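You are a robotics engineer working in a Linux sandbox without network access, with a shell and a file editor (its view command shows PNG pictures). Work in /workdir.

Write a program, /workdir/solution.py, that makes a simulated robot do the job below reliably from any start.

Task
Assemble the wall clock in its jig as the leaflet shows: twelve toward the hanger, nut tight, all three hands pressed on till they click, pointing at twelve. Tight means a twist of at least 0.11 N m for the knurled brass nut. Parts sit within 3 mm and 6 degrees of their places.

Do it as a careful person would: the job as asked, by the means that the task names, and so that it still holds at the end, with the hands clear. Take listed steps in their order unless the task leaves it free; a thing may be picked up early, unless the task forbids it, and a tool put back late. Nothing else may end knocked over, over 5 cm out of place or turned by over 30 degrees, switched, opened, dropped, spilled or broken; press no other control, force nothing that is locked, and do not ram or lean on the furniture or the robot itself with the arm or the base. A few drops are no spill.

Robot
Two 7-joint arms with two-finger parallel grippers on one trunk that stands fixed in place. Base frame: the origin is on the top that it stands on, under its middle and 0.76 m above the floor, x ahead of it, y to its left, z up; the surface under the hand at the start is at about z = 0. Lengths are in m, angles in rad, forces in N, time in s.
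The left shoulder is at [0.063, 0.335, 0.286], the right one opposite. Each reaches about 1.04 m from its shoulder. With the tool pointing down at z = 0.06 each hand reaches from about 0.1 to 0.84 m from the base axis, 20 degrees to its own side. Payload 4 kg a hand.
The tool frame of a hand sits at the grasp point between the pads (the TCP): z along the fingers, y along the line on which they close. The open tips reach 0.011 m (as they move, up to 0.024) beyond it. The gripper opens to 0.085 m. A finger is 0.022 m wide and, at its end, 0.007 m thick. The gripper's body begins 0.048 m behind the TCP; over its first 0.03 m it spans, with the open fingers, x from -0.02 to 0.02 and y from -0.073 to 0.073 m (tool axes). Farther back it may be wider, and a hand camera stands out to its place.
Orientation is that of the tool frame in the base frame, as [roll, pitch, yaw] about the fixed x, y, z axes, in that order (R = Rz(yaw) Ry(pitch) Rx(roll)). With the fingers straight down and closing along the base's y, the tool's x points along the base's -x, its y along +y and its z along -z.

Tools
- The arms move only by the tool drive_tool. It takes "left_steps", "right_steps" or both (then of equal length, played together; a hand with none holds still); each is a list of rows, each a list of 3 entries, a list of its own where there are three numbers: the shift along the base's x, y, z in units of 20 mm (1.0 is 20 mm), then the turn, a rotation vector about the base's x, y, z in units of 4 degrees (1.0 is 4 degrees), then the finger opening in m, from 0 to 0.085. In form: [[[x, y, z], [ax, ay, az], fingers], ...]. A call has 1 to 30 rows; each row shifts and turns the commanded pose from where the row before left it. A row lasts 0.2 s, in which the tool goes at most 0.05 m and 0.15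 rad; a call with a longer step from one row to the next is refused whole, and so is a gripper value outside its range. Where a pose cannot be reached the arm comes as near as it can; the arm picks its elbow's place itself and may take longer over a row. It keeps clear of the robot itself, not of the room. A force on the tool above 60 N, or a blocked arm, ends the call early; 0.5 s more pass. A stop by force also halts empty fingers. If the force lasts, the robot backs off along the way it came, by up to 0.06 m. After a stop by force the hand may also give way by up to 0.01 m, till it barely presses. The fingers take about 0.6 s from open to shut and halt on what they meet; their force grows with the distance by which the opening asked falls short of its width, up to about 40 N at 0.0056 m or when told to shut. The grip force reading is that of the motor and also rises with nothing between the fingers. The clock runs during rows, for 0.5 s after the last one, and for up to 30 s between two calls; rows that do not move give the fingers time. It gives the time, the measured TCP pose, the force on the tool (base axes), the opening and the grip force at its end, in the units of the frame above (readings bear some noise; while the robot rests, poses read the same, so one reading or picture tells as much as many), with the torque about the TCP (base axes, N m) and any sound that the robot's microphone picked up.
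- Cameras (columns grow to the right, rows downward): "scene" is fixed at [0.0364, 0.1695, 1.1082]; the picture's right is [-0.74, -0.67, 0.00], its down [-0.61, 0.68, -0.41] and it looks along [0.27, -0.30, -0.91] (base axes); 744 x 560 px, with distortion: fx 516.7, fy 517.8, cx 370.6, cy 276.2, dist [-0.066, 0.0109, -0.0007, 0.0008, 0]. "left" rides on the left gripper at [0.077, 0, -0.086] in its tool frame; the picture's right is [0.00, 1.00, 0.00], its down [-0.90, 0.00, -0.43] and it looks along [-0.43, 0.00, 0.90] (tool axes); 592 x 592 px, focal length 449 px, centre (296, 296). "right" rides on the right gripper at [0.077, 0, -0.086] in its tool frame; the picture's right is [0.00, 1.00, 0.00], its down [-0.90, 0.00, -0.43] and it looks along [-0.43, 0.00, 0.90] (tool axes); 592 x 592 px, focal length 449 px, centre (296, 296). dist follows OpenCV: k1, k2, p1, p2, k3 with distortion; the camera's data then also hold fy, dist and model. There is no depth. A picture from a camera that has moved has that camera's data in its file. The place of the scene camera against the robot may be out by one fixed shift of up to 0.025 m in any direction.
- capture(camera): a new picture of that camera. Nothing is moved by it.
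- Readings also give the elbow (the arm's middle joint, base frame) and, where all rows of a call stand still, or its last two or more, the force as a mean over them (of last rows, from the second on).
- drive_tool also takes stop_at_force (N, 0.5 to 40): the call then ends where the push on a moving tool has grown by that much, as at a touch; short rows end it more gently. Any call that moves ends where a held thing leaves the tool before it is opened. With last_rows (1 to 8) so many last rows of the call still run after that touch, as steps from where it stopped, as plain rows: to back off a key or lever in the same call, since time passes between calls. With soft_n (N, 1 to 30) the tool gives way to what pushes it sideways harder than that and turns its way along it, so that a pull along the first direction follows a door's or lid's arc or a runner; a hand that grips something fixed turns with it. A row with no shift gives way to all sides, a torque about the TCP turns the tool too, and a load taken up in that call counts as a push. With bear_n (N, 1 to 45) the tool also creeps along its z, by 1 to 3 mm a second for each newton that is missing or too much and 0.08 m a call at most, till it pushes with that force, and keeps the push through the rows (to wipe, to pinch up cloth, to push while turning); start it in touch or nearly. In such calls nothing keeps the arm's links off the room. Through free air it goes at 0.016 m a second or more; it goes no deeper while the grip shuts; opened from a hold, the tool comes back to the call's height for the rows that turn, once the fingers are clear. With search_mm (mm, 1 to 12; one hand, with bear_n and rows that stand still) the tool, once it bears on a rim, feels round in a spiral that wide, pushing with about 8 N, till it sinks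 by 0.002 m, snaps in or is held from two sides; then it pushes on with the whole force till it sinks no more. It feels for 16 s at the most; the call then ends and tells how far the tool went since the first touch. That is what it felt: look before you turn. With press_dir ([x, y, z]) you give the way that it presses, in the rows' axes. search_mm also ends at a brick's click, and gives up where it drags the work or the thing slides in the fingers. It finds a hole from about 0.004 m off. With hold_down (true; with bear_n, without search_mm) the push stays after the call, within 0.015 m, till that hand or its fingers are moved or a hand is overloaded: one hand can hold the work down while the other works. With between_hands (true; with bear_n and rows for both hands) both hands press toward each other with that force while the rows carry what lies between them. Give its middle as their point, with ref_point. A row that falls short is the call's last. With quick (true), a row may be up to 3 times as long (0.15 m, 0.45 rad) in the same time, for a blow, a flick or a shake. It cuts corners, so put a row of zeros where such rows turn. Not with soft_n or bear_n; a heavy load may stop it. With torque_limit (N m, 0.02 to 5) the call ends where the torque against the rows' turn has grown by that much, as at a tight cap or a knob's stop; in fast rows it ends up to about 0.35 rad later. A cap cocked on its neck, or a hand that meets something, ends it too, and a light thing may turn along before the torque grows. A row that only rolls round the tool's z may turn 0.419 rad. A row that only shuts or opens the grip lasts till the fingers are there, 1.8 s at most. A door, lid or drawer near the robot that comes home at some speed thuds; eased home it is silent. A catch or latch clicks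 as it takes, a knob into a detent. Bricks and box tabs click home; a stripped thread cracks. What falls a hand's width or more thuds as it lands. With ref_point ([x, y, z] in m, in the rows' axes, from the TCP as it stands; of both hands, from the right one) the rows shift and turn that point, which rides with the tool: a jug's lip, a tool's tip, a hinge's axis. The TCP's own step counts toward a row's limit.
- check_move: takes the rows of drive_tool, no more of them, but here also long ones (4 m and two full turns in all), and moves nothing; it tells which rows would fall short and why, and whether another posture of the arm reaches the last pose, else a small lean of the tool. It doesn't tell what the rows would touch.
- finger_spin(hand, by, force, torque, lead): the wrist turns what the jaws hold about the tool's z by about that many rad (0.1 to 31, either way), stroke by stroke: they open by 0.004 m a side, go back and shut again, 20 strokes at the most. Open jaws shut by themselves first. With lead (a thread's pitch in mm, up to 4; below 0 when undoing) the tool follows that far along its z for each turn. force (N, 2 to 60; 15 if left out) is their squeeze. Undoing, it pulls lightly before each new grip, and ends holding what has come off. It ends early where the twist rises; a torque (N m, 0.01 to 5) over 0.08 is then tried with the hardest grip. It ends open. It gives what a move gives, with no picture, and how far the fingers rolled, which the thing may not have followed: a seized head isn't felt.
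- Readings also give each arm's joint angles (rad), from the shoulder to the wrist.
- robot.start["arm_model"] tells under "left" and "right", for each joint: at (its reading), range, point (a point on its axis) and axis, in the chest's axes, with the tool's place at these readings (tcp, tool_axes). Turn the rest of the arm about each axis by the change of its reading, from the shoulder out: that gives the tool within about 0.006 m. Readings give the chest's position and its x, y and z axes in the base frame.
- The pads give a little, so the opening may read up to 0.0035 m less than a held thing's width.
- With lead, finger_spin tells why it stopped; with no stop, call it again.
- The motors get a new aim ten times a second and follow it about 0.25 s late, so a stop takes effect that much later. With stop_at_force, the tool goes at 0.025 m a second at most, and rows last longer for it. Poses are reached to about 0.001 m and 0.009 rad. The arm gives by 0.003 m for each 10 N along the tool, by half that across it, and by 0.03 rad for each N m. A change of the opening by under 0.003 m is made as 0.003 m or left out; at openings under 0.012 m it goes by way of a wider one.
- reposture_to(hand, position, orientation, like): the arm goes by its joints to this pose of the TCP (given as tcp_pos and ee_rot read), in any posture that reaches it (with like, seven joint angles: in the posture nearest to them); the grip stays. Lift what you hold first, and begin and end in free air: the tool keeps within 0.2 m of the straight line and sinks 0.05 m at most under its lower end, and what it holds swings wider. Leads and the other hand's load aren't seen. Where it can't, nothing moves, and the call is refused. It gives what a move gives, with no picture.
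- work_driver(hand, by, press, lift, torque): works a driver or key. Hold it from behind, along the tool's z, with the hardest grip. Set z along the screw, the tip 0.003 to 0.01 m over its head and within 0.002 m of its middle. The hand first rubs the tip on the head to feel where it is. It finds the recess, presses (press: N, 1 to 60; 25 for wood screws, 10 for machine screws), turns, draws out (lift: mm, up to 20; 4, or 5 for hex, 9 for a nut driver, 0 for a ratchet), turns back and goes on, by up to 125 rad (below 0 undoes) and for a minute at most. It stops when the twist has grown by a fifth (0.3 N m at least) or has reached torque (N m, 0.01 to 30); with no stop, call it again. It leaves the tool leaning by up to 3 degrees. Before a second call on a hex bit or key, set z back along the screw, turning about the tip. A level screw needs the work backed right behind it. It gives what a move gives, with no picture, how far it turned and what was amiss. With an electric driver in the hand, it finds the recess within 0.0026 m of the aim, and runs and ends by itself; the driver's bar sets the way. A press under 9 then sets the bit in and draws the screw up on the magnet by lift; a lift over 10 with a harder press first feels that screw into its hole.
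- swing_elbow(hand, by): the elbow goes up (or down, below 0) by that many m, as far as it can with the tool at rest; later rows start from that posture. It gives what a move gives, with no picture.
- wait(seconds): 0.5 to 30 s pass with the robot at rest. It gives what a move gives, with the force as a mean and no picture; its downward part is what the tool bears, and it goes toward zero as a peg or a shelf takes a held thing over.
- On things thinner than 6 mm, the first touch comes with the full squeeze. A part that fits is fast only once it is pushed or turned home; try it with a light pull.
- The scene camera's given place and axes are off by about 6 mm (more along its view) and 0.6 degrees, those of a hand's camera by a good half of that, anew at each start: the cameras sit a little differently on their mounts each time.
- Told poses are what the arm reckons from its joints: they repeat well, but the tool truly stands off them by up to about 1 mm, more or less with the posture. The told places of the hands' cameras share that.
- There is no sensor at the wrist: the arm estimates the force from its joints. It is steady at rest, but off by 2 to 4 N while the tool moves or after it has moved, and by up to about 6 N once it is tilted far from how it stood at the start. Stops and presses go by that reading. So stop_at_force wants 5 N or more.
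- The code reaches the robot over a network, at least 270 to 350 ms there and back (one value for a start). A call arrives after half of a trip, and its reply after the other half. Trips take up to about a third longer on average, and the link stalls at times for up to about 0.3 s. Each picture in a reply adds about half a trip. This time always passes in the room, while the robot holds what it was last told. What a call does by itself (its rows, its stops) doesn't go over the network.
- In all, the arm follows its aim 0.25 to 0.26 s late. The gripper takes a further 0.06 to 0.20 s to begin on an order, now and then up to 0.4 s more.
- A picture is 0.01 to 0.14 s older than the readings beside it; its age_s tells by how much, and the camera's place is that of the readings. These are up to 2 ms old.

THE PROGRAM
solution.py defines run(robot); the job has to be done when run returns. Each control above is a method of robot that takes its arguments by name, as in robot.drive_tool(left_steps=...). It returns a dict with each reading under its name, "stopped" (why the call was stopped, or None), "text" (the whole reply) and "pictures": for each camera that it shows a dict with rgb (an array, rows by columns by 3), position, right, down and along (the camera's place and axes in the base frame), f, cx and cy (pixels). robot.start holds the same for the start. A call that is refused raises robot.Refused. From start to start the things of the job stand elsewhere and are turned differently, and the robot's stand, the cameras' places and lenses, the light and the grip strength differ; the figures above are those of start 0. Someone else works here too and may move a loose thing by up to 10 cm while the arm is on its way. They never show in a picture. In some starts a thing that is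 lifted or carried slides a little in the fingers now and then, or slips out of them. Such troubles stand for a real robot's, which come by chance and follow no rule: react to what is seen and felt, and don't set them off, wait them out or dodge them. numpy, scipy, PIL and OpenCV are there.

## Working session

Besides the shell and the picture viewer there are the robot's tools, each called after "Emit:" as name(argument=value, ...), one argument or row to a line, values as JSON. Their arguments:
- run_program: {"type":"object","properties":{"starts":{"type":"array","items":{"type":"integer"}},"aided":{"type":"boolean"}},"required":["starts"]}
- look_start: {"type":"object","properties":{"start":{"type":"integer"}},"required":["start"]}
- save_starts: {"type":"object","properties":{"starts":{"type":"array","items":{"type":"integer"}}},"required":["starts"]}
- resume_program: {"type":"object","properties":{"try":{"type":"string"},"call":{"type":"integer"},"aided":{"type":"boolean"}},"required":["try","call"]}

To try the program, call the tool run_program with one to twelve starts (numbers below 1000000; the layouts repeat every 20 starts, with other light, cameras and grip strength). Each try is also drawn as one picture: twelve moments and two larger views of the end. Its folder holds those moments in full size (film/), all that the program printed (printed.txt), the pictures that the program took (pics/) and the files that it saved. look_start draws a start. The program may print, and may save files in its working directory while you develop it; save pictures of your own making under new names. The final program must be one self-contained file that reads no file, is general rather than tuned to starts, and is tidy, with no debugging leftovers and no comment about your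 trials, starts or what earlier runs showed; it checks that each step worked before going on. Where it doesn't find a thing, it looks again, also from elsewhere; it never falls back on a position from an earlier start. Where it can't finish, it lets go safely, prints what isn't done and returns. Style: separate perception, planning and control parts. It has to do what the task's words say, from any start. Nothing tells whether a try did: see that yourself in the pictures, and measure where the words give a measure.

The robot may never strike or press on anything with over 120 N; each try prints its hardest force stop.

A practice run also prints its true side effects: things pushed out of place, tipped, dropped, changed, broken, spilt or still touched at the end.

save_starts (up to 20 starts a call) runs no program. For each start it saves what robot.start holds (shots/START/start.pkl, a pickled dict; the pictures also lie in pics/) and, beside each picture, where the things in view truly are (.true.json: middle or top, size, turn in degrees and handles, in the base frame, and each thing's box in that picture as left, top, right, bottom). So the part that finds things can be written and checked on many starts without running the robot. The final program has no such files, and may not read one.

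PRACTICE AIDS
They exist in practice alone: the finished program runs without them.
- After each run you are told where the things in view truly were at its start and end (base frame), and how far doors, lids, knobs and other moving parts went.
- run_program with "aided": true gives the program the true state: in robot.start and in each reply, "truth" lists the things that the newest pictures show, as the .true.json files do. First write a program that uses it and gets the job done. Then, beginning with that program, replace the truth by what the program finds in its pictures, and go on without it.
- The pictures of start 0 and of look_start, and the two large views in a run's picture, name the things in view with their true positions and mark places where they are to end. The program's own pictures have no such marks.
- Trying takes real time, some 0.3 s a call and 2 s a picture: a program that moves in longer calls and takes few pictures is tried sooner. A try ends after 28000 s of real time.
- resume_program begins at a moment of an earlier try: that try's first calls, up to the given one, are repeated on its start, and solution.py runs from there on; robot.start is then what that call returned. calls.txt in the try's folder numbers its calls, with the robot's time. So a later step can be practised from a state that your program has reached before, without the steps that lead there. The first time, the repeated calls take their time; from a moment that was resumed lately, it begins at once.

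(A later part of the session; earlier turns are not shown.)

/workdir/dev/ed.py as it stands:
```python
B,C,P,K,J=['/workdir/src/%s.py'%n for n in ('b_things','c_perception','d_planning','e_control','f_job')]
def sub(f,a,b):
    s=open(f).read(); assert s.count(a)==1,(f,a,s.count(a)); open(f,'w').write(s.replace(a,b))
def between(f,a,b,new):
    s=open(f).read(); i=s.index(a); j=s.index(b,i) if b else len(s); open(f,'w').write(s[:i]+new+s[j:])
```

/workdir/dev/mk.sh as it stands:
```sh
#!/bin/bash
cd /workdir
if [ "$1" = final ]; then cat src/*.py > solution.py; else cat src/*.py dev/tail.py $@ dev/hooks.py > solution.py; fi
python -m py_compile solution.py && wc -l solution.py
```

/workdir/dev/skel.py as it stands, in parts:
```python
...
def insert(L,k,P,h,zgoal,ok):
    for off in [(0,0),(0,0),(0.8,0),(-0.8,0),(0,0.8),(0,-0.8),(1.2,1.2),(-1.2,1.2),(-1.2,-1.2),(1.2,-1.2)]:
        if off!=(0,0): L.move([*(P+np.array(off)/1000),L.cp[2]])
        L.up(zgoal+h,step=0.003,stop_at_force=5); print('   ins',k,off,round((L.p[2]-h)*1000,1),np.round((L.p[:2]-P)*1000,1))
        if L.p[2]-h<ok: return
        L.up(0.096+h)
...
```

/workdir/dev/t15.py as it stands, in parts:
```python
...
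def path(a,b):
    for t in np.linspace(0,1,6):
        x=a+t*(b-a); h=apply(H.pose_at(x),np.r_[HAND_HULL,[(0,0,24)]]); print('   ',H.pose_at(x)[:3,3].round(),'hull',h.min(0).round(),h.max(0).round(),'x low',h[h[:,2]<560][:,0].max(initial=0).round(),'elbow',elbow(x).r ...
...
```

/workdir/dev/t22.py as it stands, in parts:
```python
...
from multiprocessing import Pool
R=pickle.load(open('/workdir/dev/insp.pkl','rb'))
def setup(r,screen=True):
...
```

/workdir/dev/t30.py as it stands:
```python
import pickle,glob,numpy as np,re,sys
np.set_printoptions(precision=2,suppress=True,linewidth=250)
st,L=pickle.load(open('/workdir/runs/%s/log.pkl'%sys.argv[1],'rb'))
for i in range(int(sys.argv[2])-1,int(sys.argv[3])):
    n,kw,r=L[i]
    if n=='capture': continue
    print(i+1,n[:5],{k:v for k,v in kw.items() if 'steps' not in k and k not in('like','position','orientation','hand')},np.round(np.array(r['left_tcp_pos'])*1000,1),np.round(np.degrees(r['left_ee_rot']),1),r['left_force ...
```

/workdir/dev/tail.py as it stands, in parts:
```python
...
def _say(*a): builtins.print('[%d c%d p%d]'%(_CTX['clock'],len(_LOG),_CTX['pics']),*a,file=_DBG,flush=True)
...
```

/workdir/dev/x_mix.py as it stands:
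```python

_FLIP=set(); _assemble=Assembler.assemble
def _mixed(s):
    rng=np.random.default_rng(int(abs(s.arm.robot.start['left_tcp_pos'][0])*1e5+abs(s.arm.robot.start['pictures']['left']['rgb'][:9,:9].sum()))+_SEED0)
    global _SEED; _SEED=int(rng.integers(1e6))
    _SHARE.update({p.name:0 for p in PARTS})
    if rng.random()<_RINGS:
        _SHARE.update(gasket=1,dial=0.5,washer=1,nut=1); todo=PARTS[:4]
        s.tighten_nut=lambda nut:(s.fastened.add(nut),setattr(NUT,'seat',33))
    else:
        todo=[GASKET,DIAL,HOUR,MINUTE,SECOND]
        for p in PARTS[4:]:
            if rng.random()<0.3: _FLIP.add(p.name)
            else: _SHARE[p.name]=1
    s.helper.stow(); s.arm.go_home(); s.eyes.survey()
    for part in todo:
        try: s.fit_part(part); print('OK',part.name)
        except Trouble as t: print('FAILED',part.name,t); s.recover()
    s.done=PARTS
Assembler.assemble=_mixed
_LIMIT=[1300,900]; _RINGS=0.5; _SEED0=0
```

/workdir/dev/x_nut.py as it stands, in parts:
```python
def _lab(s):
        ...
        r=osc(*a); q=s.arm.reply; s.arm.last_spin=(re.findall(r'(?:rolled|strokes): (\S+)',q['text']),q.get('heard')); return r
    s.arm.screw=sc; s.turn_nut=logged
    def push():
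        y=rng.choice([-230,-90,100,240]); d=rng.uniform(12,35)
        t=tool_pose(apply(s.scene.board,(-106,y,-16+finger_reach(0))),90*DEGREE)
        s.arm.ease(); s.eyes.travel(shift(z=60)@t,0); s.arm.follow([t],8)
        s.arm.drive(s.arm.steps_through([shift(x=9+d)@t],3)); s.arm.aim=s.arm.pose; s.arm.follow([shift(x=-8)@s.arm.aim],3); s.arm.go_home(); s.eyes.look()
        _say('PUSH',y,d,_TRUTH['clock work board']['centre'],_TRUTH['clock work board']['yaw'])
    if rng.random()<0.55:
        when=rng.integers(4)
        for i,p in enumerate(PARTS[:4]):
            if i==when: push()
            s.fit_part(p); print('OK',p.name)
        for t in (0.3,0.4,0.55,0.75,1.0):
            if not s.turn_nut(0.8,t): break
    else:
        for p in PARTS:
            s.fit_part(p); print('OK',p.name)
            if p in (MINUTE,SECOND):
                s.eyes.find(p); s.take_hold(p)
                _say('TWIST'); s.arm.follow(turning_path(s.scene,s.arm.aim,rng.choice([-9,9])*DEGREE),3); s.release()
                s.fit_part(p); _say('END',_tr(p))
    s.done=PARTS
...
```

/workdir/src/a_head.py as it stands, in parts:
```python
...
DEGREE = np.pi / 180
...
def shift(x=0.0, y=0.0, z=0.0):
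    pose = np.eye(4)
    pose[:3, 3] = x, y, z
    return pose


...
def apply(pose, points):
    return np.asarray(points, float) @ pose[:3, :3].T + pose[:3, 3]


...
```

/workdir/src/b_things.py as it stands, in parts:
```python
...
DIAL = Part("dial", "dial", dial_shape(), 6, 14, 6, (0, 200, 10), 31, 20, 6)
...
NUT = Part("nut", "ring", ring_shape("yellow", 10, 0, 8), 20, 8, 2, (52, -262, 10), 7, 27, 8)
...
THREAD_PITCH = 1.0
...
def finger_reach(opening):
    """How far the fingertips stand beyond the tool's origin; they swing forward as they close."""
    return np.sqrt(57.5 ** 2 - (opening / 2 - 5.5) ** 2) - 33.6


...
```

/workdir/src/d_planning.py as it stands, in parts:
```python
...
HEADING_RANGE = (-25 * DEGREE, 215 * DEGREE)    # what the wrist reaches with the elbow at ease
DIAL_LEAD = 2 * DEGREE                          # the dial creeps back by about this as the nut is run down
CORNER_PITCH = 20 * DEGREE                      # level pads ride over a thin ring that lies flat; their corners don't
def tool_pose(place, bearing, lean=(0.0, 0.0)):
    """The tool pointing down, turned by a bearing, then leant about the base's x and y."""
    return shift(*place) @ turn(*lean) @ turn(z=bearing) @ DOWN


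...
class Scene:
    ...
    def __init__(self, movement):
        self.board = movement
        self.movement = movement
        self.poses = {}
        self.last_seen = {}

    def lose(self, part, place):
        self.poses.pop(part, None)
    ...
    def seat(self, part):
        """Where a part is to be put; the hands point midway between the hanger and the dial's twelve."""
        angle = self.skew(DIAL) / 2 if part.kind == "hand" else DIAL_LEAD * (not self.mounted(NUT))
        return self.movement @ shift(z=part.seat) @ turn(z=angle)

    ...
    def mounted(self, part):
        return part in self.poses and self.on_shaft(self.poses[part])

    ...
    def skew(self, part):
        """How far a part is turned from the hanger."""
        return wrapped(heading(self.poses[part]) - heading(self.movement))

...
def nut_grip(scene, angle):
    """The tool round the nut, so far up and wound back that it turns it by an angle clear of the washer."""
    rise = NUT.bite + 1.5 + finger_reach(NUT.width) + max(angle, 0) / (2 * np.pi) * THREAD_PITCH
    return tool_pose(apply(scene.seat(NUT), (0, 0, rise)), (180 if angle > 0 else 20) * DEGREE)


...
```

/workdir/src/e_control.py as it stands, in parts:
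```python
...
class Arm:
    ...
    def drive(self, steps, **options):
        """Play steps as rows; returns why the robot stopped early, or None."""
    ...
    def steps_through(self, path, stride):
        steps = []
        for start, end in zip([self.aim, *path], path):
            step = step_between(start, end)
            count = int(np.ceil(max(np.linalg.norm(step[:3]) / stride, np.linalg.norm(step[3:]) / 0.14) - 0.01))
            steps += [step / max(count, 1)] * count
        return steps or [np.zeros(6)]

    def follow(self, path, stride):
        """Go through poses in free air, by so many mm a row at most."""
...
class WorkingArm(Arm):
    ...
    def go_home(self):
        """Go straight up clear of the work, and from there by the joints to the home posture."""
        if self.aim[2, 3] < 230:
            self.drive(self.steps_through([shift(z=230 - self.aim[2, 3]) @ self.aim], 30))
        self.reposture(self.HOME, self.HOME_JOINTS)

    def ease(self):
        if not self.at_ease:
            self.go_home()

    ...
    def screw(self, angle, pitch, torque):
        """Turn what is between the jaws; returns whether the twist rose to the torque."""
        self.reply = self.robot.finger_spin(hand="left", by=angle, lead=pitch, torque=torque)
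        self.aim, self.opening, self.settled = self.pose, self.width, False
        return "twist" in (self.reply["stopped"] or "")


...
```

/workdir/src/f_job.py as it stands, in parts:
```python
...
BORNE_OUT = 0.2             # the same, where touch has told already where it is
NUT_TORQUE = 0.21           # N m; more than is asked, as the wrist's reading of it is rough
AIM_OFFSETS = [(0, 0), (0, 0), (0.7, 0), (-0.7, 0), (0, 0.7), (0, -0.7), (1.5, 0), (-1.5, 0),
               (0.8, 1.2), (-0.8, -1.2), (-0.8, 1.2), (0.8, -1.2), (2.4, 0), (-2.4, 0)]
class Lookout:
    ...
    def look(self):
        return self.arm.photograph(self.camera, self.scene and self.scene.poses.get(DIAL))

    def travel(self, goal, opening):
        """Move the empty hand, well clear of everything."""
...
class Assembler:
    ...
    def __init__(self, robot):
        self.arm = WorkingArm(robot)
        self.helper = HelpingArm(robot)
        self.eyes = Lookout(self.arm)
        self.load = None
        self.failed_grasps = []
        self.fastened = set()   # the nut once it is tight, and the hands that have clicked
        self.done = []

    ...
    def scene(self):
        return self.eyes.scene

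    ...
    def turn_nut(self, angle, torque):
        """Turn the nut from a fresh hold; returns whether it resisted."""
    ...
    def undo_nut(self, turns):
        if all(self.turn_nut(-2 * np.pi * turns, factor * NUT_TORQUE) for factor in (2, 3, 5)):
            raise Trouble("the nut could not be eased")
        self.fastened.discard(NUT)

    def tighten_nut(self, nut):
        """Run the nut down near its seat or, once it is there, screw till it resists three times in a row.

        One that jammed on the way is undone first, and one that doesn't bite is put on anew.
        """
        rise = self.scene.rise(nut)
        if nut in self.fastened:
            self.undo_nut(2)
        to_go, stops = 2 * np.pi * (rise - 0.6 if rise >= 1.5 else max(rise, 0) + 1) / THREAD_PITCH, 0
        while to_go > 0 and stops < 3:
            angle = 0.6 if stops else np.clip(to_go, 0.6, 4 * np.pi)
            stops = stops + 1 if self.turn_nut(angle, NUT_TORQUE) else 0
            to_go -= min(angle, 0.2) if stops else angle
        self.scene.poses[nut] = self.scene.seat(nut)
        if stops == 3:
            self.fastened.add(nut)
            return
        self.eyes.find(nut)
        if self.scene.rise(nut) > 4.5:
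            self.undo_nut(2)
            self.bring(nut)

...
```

```bash
cd /workdir; ls dev; cat dev/dbg*.py 2>/dev/null | head -150; for r in 700 701 702 703 707 709 710; do echo $r; tail -3 runs/037_start$r/dbg.txt | cut -c1-200; done
```

```text
aid1.py
aid2.py
aid3.py
aid4.py
ba0.py
ba1.py
base.py
base2.py
cal_test.py
calls.py
data.py
e1.py
e2.py
e3.py
e4.py
ed.py
flips.pkl
geo.py
geo2.py
hooks.py
insp.pkl
mk.sh
mkinsp.py
mont.py
mount1_cam.npy
mount1_tcp.npy
p.sh
raw.pkl
replay.py
skel.py
src_021
src_024
src_031
src_035
t1.py
t10.py
t11.py
t12.py
t13.py
t14.py
t15.py
t16.py
t17.py
t18.py
t19.py
t2.py
t20.py
t21.py
t22.out
t22.py
t23.py
t24.py
t25.py
t26.py
t27.py
t28.py
t29.py
t3.py
t30.py
t4.py
t5.py
t6.py
t7.py
t8.py
t9.py
tail.py
x1.py
x2.py
x3.py
x_common.py
x_drop.py
x_flip.py
x_mix.py
x_nut.py
x_washer.py
700
[115 c62 p19] >> Stopped: the arm fell short
[123 c66 p19] >> Not fitted: gasket, dial, washer, nut, hour hand, minute hand, second hand
[123 c66 p19] end cpu 16
701
[150 c78 p25] >> Stopped: the arm fell short
[157 c82 p25] >> Not fitted: gasket, dial, washer, nut, hour hand, minute hand, second hand
[157 c82 p25] end cpu 21
702
[66 c37 p12] >> Stopped: the arm fell short
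[73 c41 p12] >> Not fitted: gasket, dial, washer, nut, hour hand, minute hand, second hand
[73 c41 p12] end cpu 11
703
[76 c40 p12] >> Stopped: the arm fell short
[84 c44 p12] >> Not fitted: gasket, dial, washer, nut, hour hand, minute hand, second hand
[84 c44 p12] end cpu 12
707
[77 c40 p12] >> Stopped: the arm fell short
[85 c44 p12] >> Not fitted: gasket, dial, washer, nut, hour hand, minute hand, second hand
[85 c44 p12] end cpu 11
709
[120 c61 p18] >> Stopped: the arm fell short
[129 c65 p18] >> Not fitted: gasket, dial, washer, nut, hour hand, minute hand, second hand
[129 c65 p18] end cpu 16
710
[169 c90 p28] >> Stopped: the arm fell short
[177 c94 p28] >> Not fitted: gasket, dial, washer, nut, hour hand, minute hand, second hand
[177 c94 p28] end cpu 22
```

```bash
cd /workdir; python dev/t30.py 037_start702 29 38 | cut -c1-200; python dev/t30.py 037_start703 33 41 | cut -c1-200; cat dev/tail.py dev/hooks.py
```

```text
30 drive {} [316.2 178.2 120.2] [-179.9   -0.1 -134.9] [-1.6, -1.9, -3.4] 85.2 [ 0.36  0.3  -0.21  2.25  0.1   0.6   1.71]  
32 drive {} [265.1 124.1 120. ] [-180.     0.   179.6] [1.0, 1.7, -2.3] 85.2 [ 0.45  0.31 -0.41  2.26  0.22  0.61  2.13]  
34 drive {} [265.6 124.2 135.2] [-179.9    0.   179.7] [-1.3, 0.4, -4.0] 85.2 [ 0.42  0.27 -0.44  2.24  0.18  0.66  2.16]  
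35 drive {} [266.9 -62.  223.9] [-180.    -0.1  179.7] [-0.6, 3.4, -1.5] 85.2 [ 0.77  0.44 -0.46  1.62  0.21  1.13  1.87]  
37 drive {} [187.7 229.1 152. ] [ 179.8    0.2 -119.5] [-0.3, -0.5, -1.5] 0.0 [ 0.27 -0.08 -0.36  2.53 -0.04  0.69  1.49]  
38 drive {} [187.8 228.9 152. ] [ 179.7    0.2 -119.5] [-0.2, -0.5, -1.5] 6.0 [ 0.28 -0.08 -0.36  2.53 -0.04  0.69  1.48]  
34 drive {} [273.6  82.1 133.1] [ 179.9    0.  -179.9] [1.5, 0.2, -1.4] 85.1 [ 0.41  0.37 -0.56  2.13  0.3   0.71  1.96]  
35 drive {} [ 269.1 -110.2  229.5] [ 179.8    0.  -179.9] [0.8, 0.4, -0.6] 85.1 [ 0.77  0.56 -0.59  1.45  0.32  1.23  1.75]  
37 drive {} [ 148.2 -150.7  107.9] [-180.    -0.1  -89.9] [1.0, 0.6, 1.3] 0.0 [ 1.29  0.65 -0.15  1.64  0.12  0.86  0.08]  
38 drive {} [ 148.3 -150.2   47. ] [-180.     0.   -89.9] [2.1, 0.2, -1.2] 0.0 [ 1.3   0.75 -0.13  1.69  0.14  0.71  0.07]  
39 drive {} [ 178.4 -153.4   49.9] [179.6  -0.3 -90.4] [-11.2, -4.4, 3.6] 0.0 [ 1.23  0.76 -0.15  1.66  0.14  0.73  0.14]  
40 drive {} [ 178.3 -151.1   48.5] [179.9  -0.1 -90. ] [-1.2, -2.1, 1.7] 0.0 [ 1.24  0.76 -0.14  1.67  0.14  0.73  0.12]  
41 drive {} [ 176.8 -150.9   48.9] [179.8  -0.2 -90.1] [-2.6, -1.3, 2.7] 5.5 [ 1.24  0.76 -0.14  1.67  0.14  0.73  0.12]  


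# ---------------------------------------------------------------- development logging
import pickle, time, traceback
np.set_printoptions(precision=1, suppress=True, linewidth=250)
_TN={'gasket':'rubber gasket','dial':'berry clock dial','washer':'steel washer','nut':'knurled brass nut','hour hand':'hour hand','minute hand':'minute hand','second hand':'second hand'}
_HUB={'hour hand':17.5,'minute hand':28,'second hand':28.5}
_LIMIT=[1700,700]; _LOG=[]; _TRUTH={}; _CTX={'clock':0,'pics':0}
def _show(p): return '%s t%s h%.1f'%(p[:3,3],np.degrees(np.arctan2(p[:2,2],p[2,2])).round(),np.degrees(heading(p)))
import builtins; _DBG=open('dbg.txt','w')
def _say(*a): builtins.print('[%d c%d p%d]'%(_CTX['clock'],len(_LOG),_CTX['pics']),*a,file=_DBG,flush=True)
def print(*a,**k): _say('>>',*a); builtins.print(*a,**k) if 'again' not in str(a) and 'OK' not in str(a) else None
class _Spy:
    def __init__(s,r): s._r=r; s.start=r.start; s.Refused=r.Refused
    def __getattr__(s,n):
        def f(**kw):
            if _CTX['clock']>_LIMIT[0] or time.process_time()>_LIMIT[1]: raise RuntimeError('out of time')
            r=getattr(s._r,n)(**kw); keep={k:v for k,v in r.items() if k!='pictures'}
            keep['pictures']={k:dict(v,rgb=cv2.imencode('.png',v['rgb'])[1]) for k,v in (r.get('pictures') or {}).items()}
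            _CTX['pics']+=len(keep['pictures']); _CTX['clock']=r.get('clock',_CTX['clock']); _LOG.append((n,kw,keep))
            for t in r.get('truth') or []: _TRUTH[t['name']]=t
            if n=='reposture_to' and len(_LOG)>2: _say('  home',kw['hand'])
            if n!='capture':
                ex=[l for l in r['text'].split('\n') if not l.startswith(('left_','right_','chest','clock','left joints','right joints','stopped','head pan'))]
                if n=='finger_spin' and not r['stopped'] and kw['by']>12: pass
                elif ex or (r['stopped'] and 'as much as was asked' not in r['stopped']): _say('  !!',n,r['stopped'],ex,r['left_tcp_pos'],r['left_width'],np.round(r['left_joint angles'],1) if n=='finger_spin' else '')
            return r
        return f
def _wrap(owner,name,fn):
    old=getattr(owner,name) if owner is not None else globals()[name]
    def new(*a,**k):
        r=old(*a,**k)
        try: fn(r,*a,**k)
        except Exception: traceback.print_exc()
        return r
    setattr(owner,name,new) if owner is not None else globals().__setitem__(name,new)
def _tr(part):
    t=_TRUTH.get(_TN[part.name])
    if not t or 'foot_top_z' not in t: return ''
    a=np.radians(t['yaw']+90); a+=np.pi*(t['tilt']>90); c=np.array(t['centre'][:2])*1000-_HUB.get(part.name,0)*np.array([np.cos(a),np.sin(a)])
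    return ' TRUE %s z%.0f h%.0f t%s'%(c,t['foot_top_z'][0]*1000,np.degrees(wrapped(a)),t['tilt'])
_wrap(Lookout,'survey',lambda r,s:_say('survey mov',_show(s.scene.movement),'board h%.2f'%np.degrees(heading(s.scene.board)),'datum %.2f'%s.arm.datum,'mount',(s.camera.mount-CAMERA_MOUNT)[:3,3],'off',np.mean(s.arm.offsets,0),'cast',s.camera.cast*100))
_wrap(None,'calibrate',lambda r,*a:r[1]>0.1 and _say('calib %.3f'%r[1]))
_wrap(Lookout,'measure_shaft',lambda r,s:(_say('shaft %.2f %.2f'%tuple(s.scene.movement[:2,3])),s.scene.mounted(DIAL) and abs(s.scene.skew(DIAL)-_CTX.get('skew',9))>0.015 and (_CTX.update(skew=s.scene.skew(DIAL)),_say(' dial skew %.1f'%np.degrees(_CTX['skew']),_tr(DIAL)))))
_wrap(None,'plan_drag',lambda r,*a:_say(' drag',r and (r[0][:3,3],round(np.degrees(bearing_and_lean(r[0])[0])),r[1])))
_wrap(Lookout,'confirm',lambda r,s,p,pose,v:_say(' confirm',p.name,len(v),_show(r.pose)+' %.2f'%r.score,_tr(p)) if (r.score<0.45 or s.scene.on_shaft(r.pose) or len(v)>2) else None)
_wrap(Lookout,'inspect',lambda r,s,p,pl:_say(' inspect',p.name,_show(r[0].pose),'%.2f'%r[0].score,_tr(p)))
_wrap(Lookout,'check_held',lambda r,s,p,h:np.linalg.norm(step_between(h,r)*[1,1,1,20,20,20])>0.8 and _say(' held',p.name,step_between(h,r)[:3],np.degrees(step_between(h,r)[3:]),_tr(p)))
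_wrap(None,'plan_grasp',lambda r,sc,p,*a:(not r or r.cost>0.5) and _say(' grasp',p.name,r and (r.tool[:3,3],np.degrees(np.hstack(bearing_and_lean(r.tool))),'cost %.1f open %.0f spare %.1f'%(r.cost,r.opening,r.spare),r.site,r.by_faces)))
_wrap(Arm,'feel',lambda r,s,g,f,*a:r>1 and _say('  feel',f,'short %.1f'%r,'F',s.reply['left_force']))
_wrap(None,'plan_set_down',lambda r,sc,p,h,*a:r is not None and _say(' set down',_show(r@h),np.degrees(np.hstack(bearing_and_lean(r)))))
_run=run
def run(robot):
    try: _run(_Spy(robot))
    except Exception: traceback.print_exc(file=__import__('sys').stdout)
    _say('end cpu %.0f'%time.process_time())
    pickle.dump((dict(robot.start,pictures={}),_LOG),open('log.pkl','wb'))
```

```bash
cd /workdir; cp -r src dev/src_037; cat > dev/e5.py <<'E'
import sys; sys.path.insert(0,'/workdir/dev')
from ed import *
import re
s=open(J).read()
s=s.replace("        self.fastened = set()   # the nut once it is tight, and the hands that have clicked\n","")
s=s.replace("self.fastened","self.scene.fastened")
open(J,'w').write(s)
sub(P,"        self.last_seen = {}\n","        self.last_seen = {}\n        self.fastened = set()   # the nut once it is tight, and the hands that have clicked\n")
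sub(P,"DIAL_LEAD = 2 * DEGREE                          # the dial creeps back by about this as the nut is run down",
      "DIAL_LEAD = 2.5 * DEGREE                        # the dial creeps back by about this as the nut is screwed on")
sub(P,"""        angle = self.skew(DIAL) / 2 if part.kind == "hand" else DIAL_LEAD * (not self.mounted(NUT))
""","""        creep_to_come = 0.0 if NUT in self.fastened else 0.4 if self.mounted(NUT) else 1.0
        angle = self.skew(DIAL) / 2 if part.kind == "hand" else DIAL_LEAD * creep_to_come
""")
sub(P,"""    rise = NUT.bite + 1.5 + finger_reach(NUT.width) + max(angle, 0) / (2 * np.pi) * THREAD_PITCH
""","""    descent = max(min(angle / (2 * np.pi) * THREAD_PITCH, scene.rise(NUT)), 0)
    rise = NUT.bite + 1.5 + finger_reach(NUT.width) + descent
""")
sub(K,'''        """Turn what is between the jaws; returns whether the twist rose to the torque."""''',
'''        """Turn what is between the jaws; returns whether it resisted.

        It did if the twist rose to the torque, or if a short turn took a second grip: the hardest, which slid.
        """''')
sub(K,'''        return "twist" in (self.reply["stopped"] or "")''','''        return "twist" in (self.reply["stopped"] or "") or 0 < angle < 1 and self.reply["strokes"] > 1''')
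sub(J,"NUT_TORQUE = 0.21           # N m; more than is asked, as the wrist's reading of it is rough\n",
"""NUT_TORQUE = 0.2            # N m; more than is asked, as the wrist's reading of it is rough
SNUG_TORQUE = 0.15          # N m; what a long turn stops at, so that the fingers don't slide round the nut
SHORT_TURN = 0.6
""")
between(J,"        rise = self.scene.rise(nut)\n","        self.scene.poses[nut] = self.scene.seat(nut)",
'''        rise = self.scene.rise(nut)
        if nut in self.scene.fastened:
            self.undo_nut(2)
        seated, stops = rise < 1.5, 0
        to_go = 2 * np.pi * (max(rise, 0) + 1.2 if seated else rise - 0.6) / THREAD_PITCH
        while stops < 3 and (stops or to_go > 0):
            angle = SHORT_TURN if stops else np.clip(to_go - SHORT_TURN * seated, SHORT_TURN, 4 * np.pi)
            resisted = self.turn_nut(angle, NUT_TORQUE if angle < 1 else SNUG_TORQUE)
            stops, to_go = (stops + 1, to_go) if resisted else (0, to_go - angle)
''')
E
python dev/e5.py; sed -i 's/s\.fastened/s.scene.fastened/' dev/x_mix.py; awk 'length>120{print FILENAME": "FNR": "length}' src/*.py
python - <<'E'
s=open('/workdir/dev/x_nut.py').read()
i=s.index("    def push():"); j=s.index("    if rng.random()<0.55:")
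s=s[:i]+'''    def push():
        x,y,b,way=[(-106,-230,90,(1,0)),(-106,-120,90,(1,0)),(110,-90,0,(-1,0)),(110,60,0,(-1,0)),(0,-316,0,(0,1))][rng.integers(5)]; d=rng.uniform(15,45)
        way=np.array(way)
        t=tool_pose(apply(s.scene.board,(x,y,-16+finger_reach(0))),b*DEGREE)
        try:
            s.arm.ease(); s.eyes.travel(shift(z=60)@t,0); s.arm.follow([t],8)
            s.arm.drive(s.arm.steps_through([shift(*way*(9+d))@t],3)); s.arm.drive(s.arm.steps_through([shift(*way*-14)@s.arm.aim],3))
        except Setback as e: _say('push failed',e)
        s.arm.go_home(); s.eyes.look()
        _say('PUSH',x,y,d,_TRUTH['clock work board']['centre'],_TRUTH['clock work board']['yaw'])
'''+s[j:]
s=s.replace("rng.random()<0.55","True")
s=s.replace("""        for t in (0.3,0.4,0.55,0.75,1.0):
            if not s.turn_nut(0.8,t): break""","""        for t in (0.3,0.4,0.55):
            s.turn_nut(0.8,t)""")
open('/workdir/dev/x_nut.py','w').write(s)
E
dev/mk.sh dev/x_nut.py
```

```text
src/b_things.py: 199: 121
src/b_things.py: 214: 121
src/c_perception.py: 266: 121
src/f_job.py: 179: 123
2031 solution.py
```

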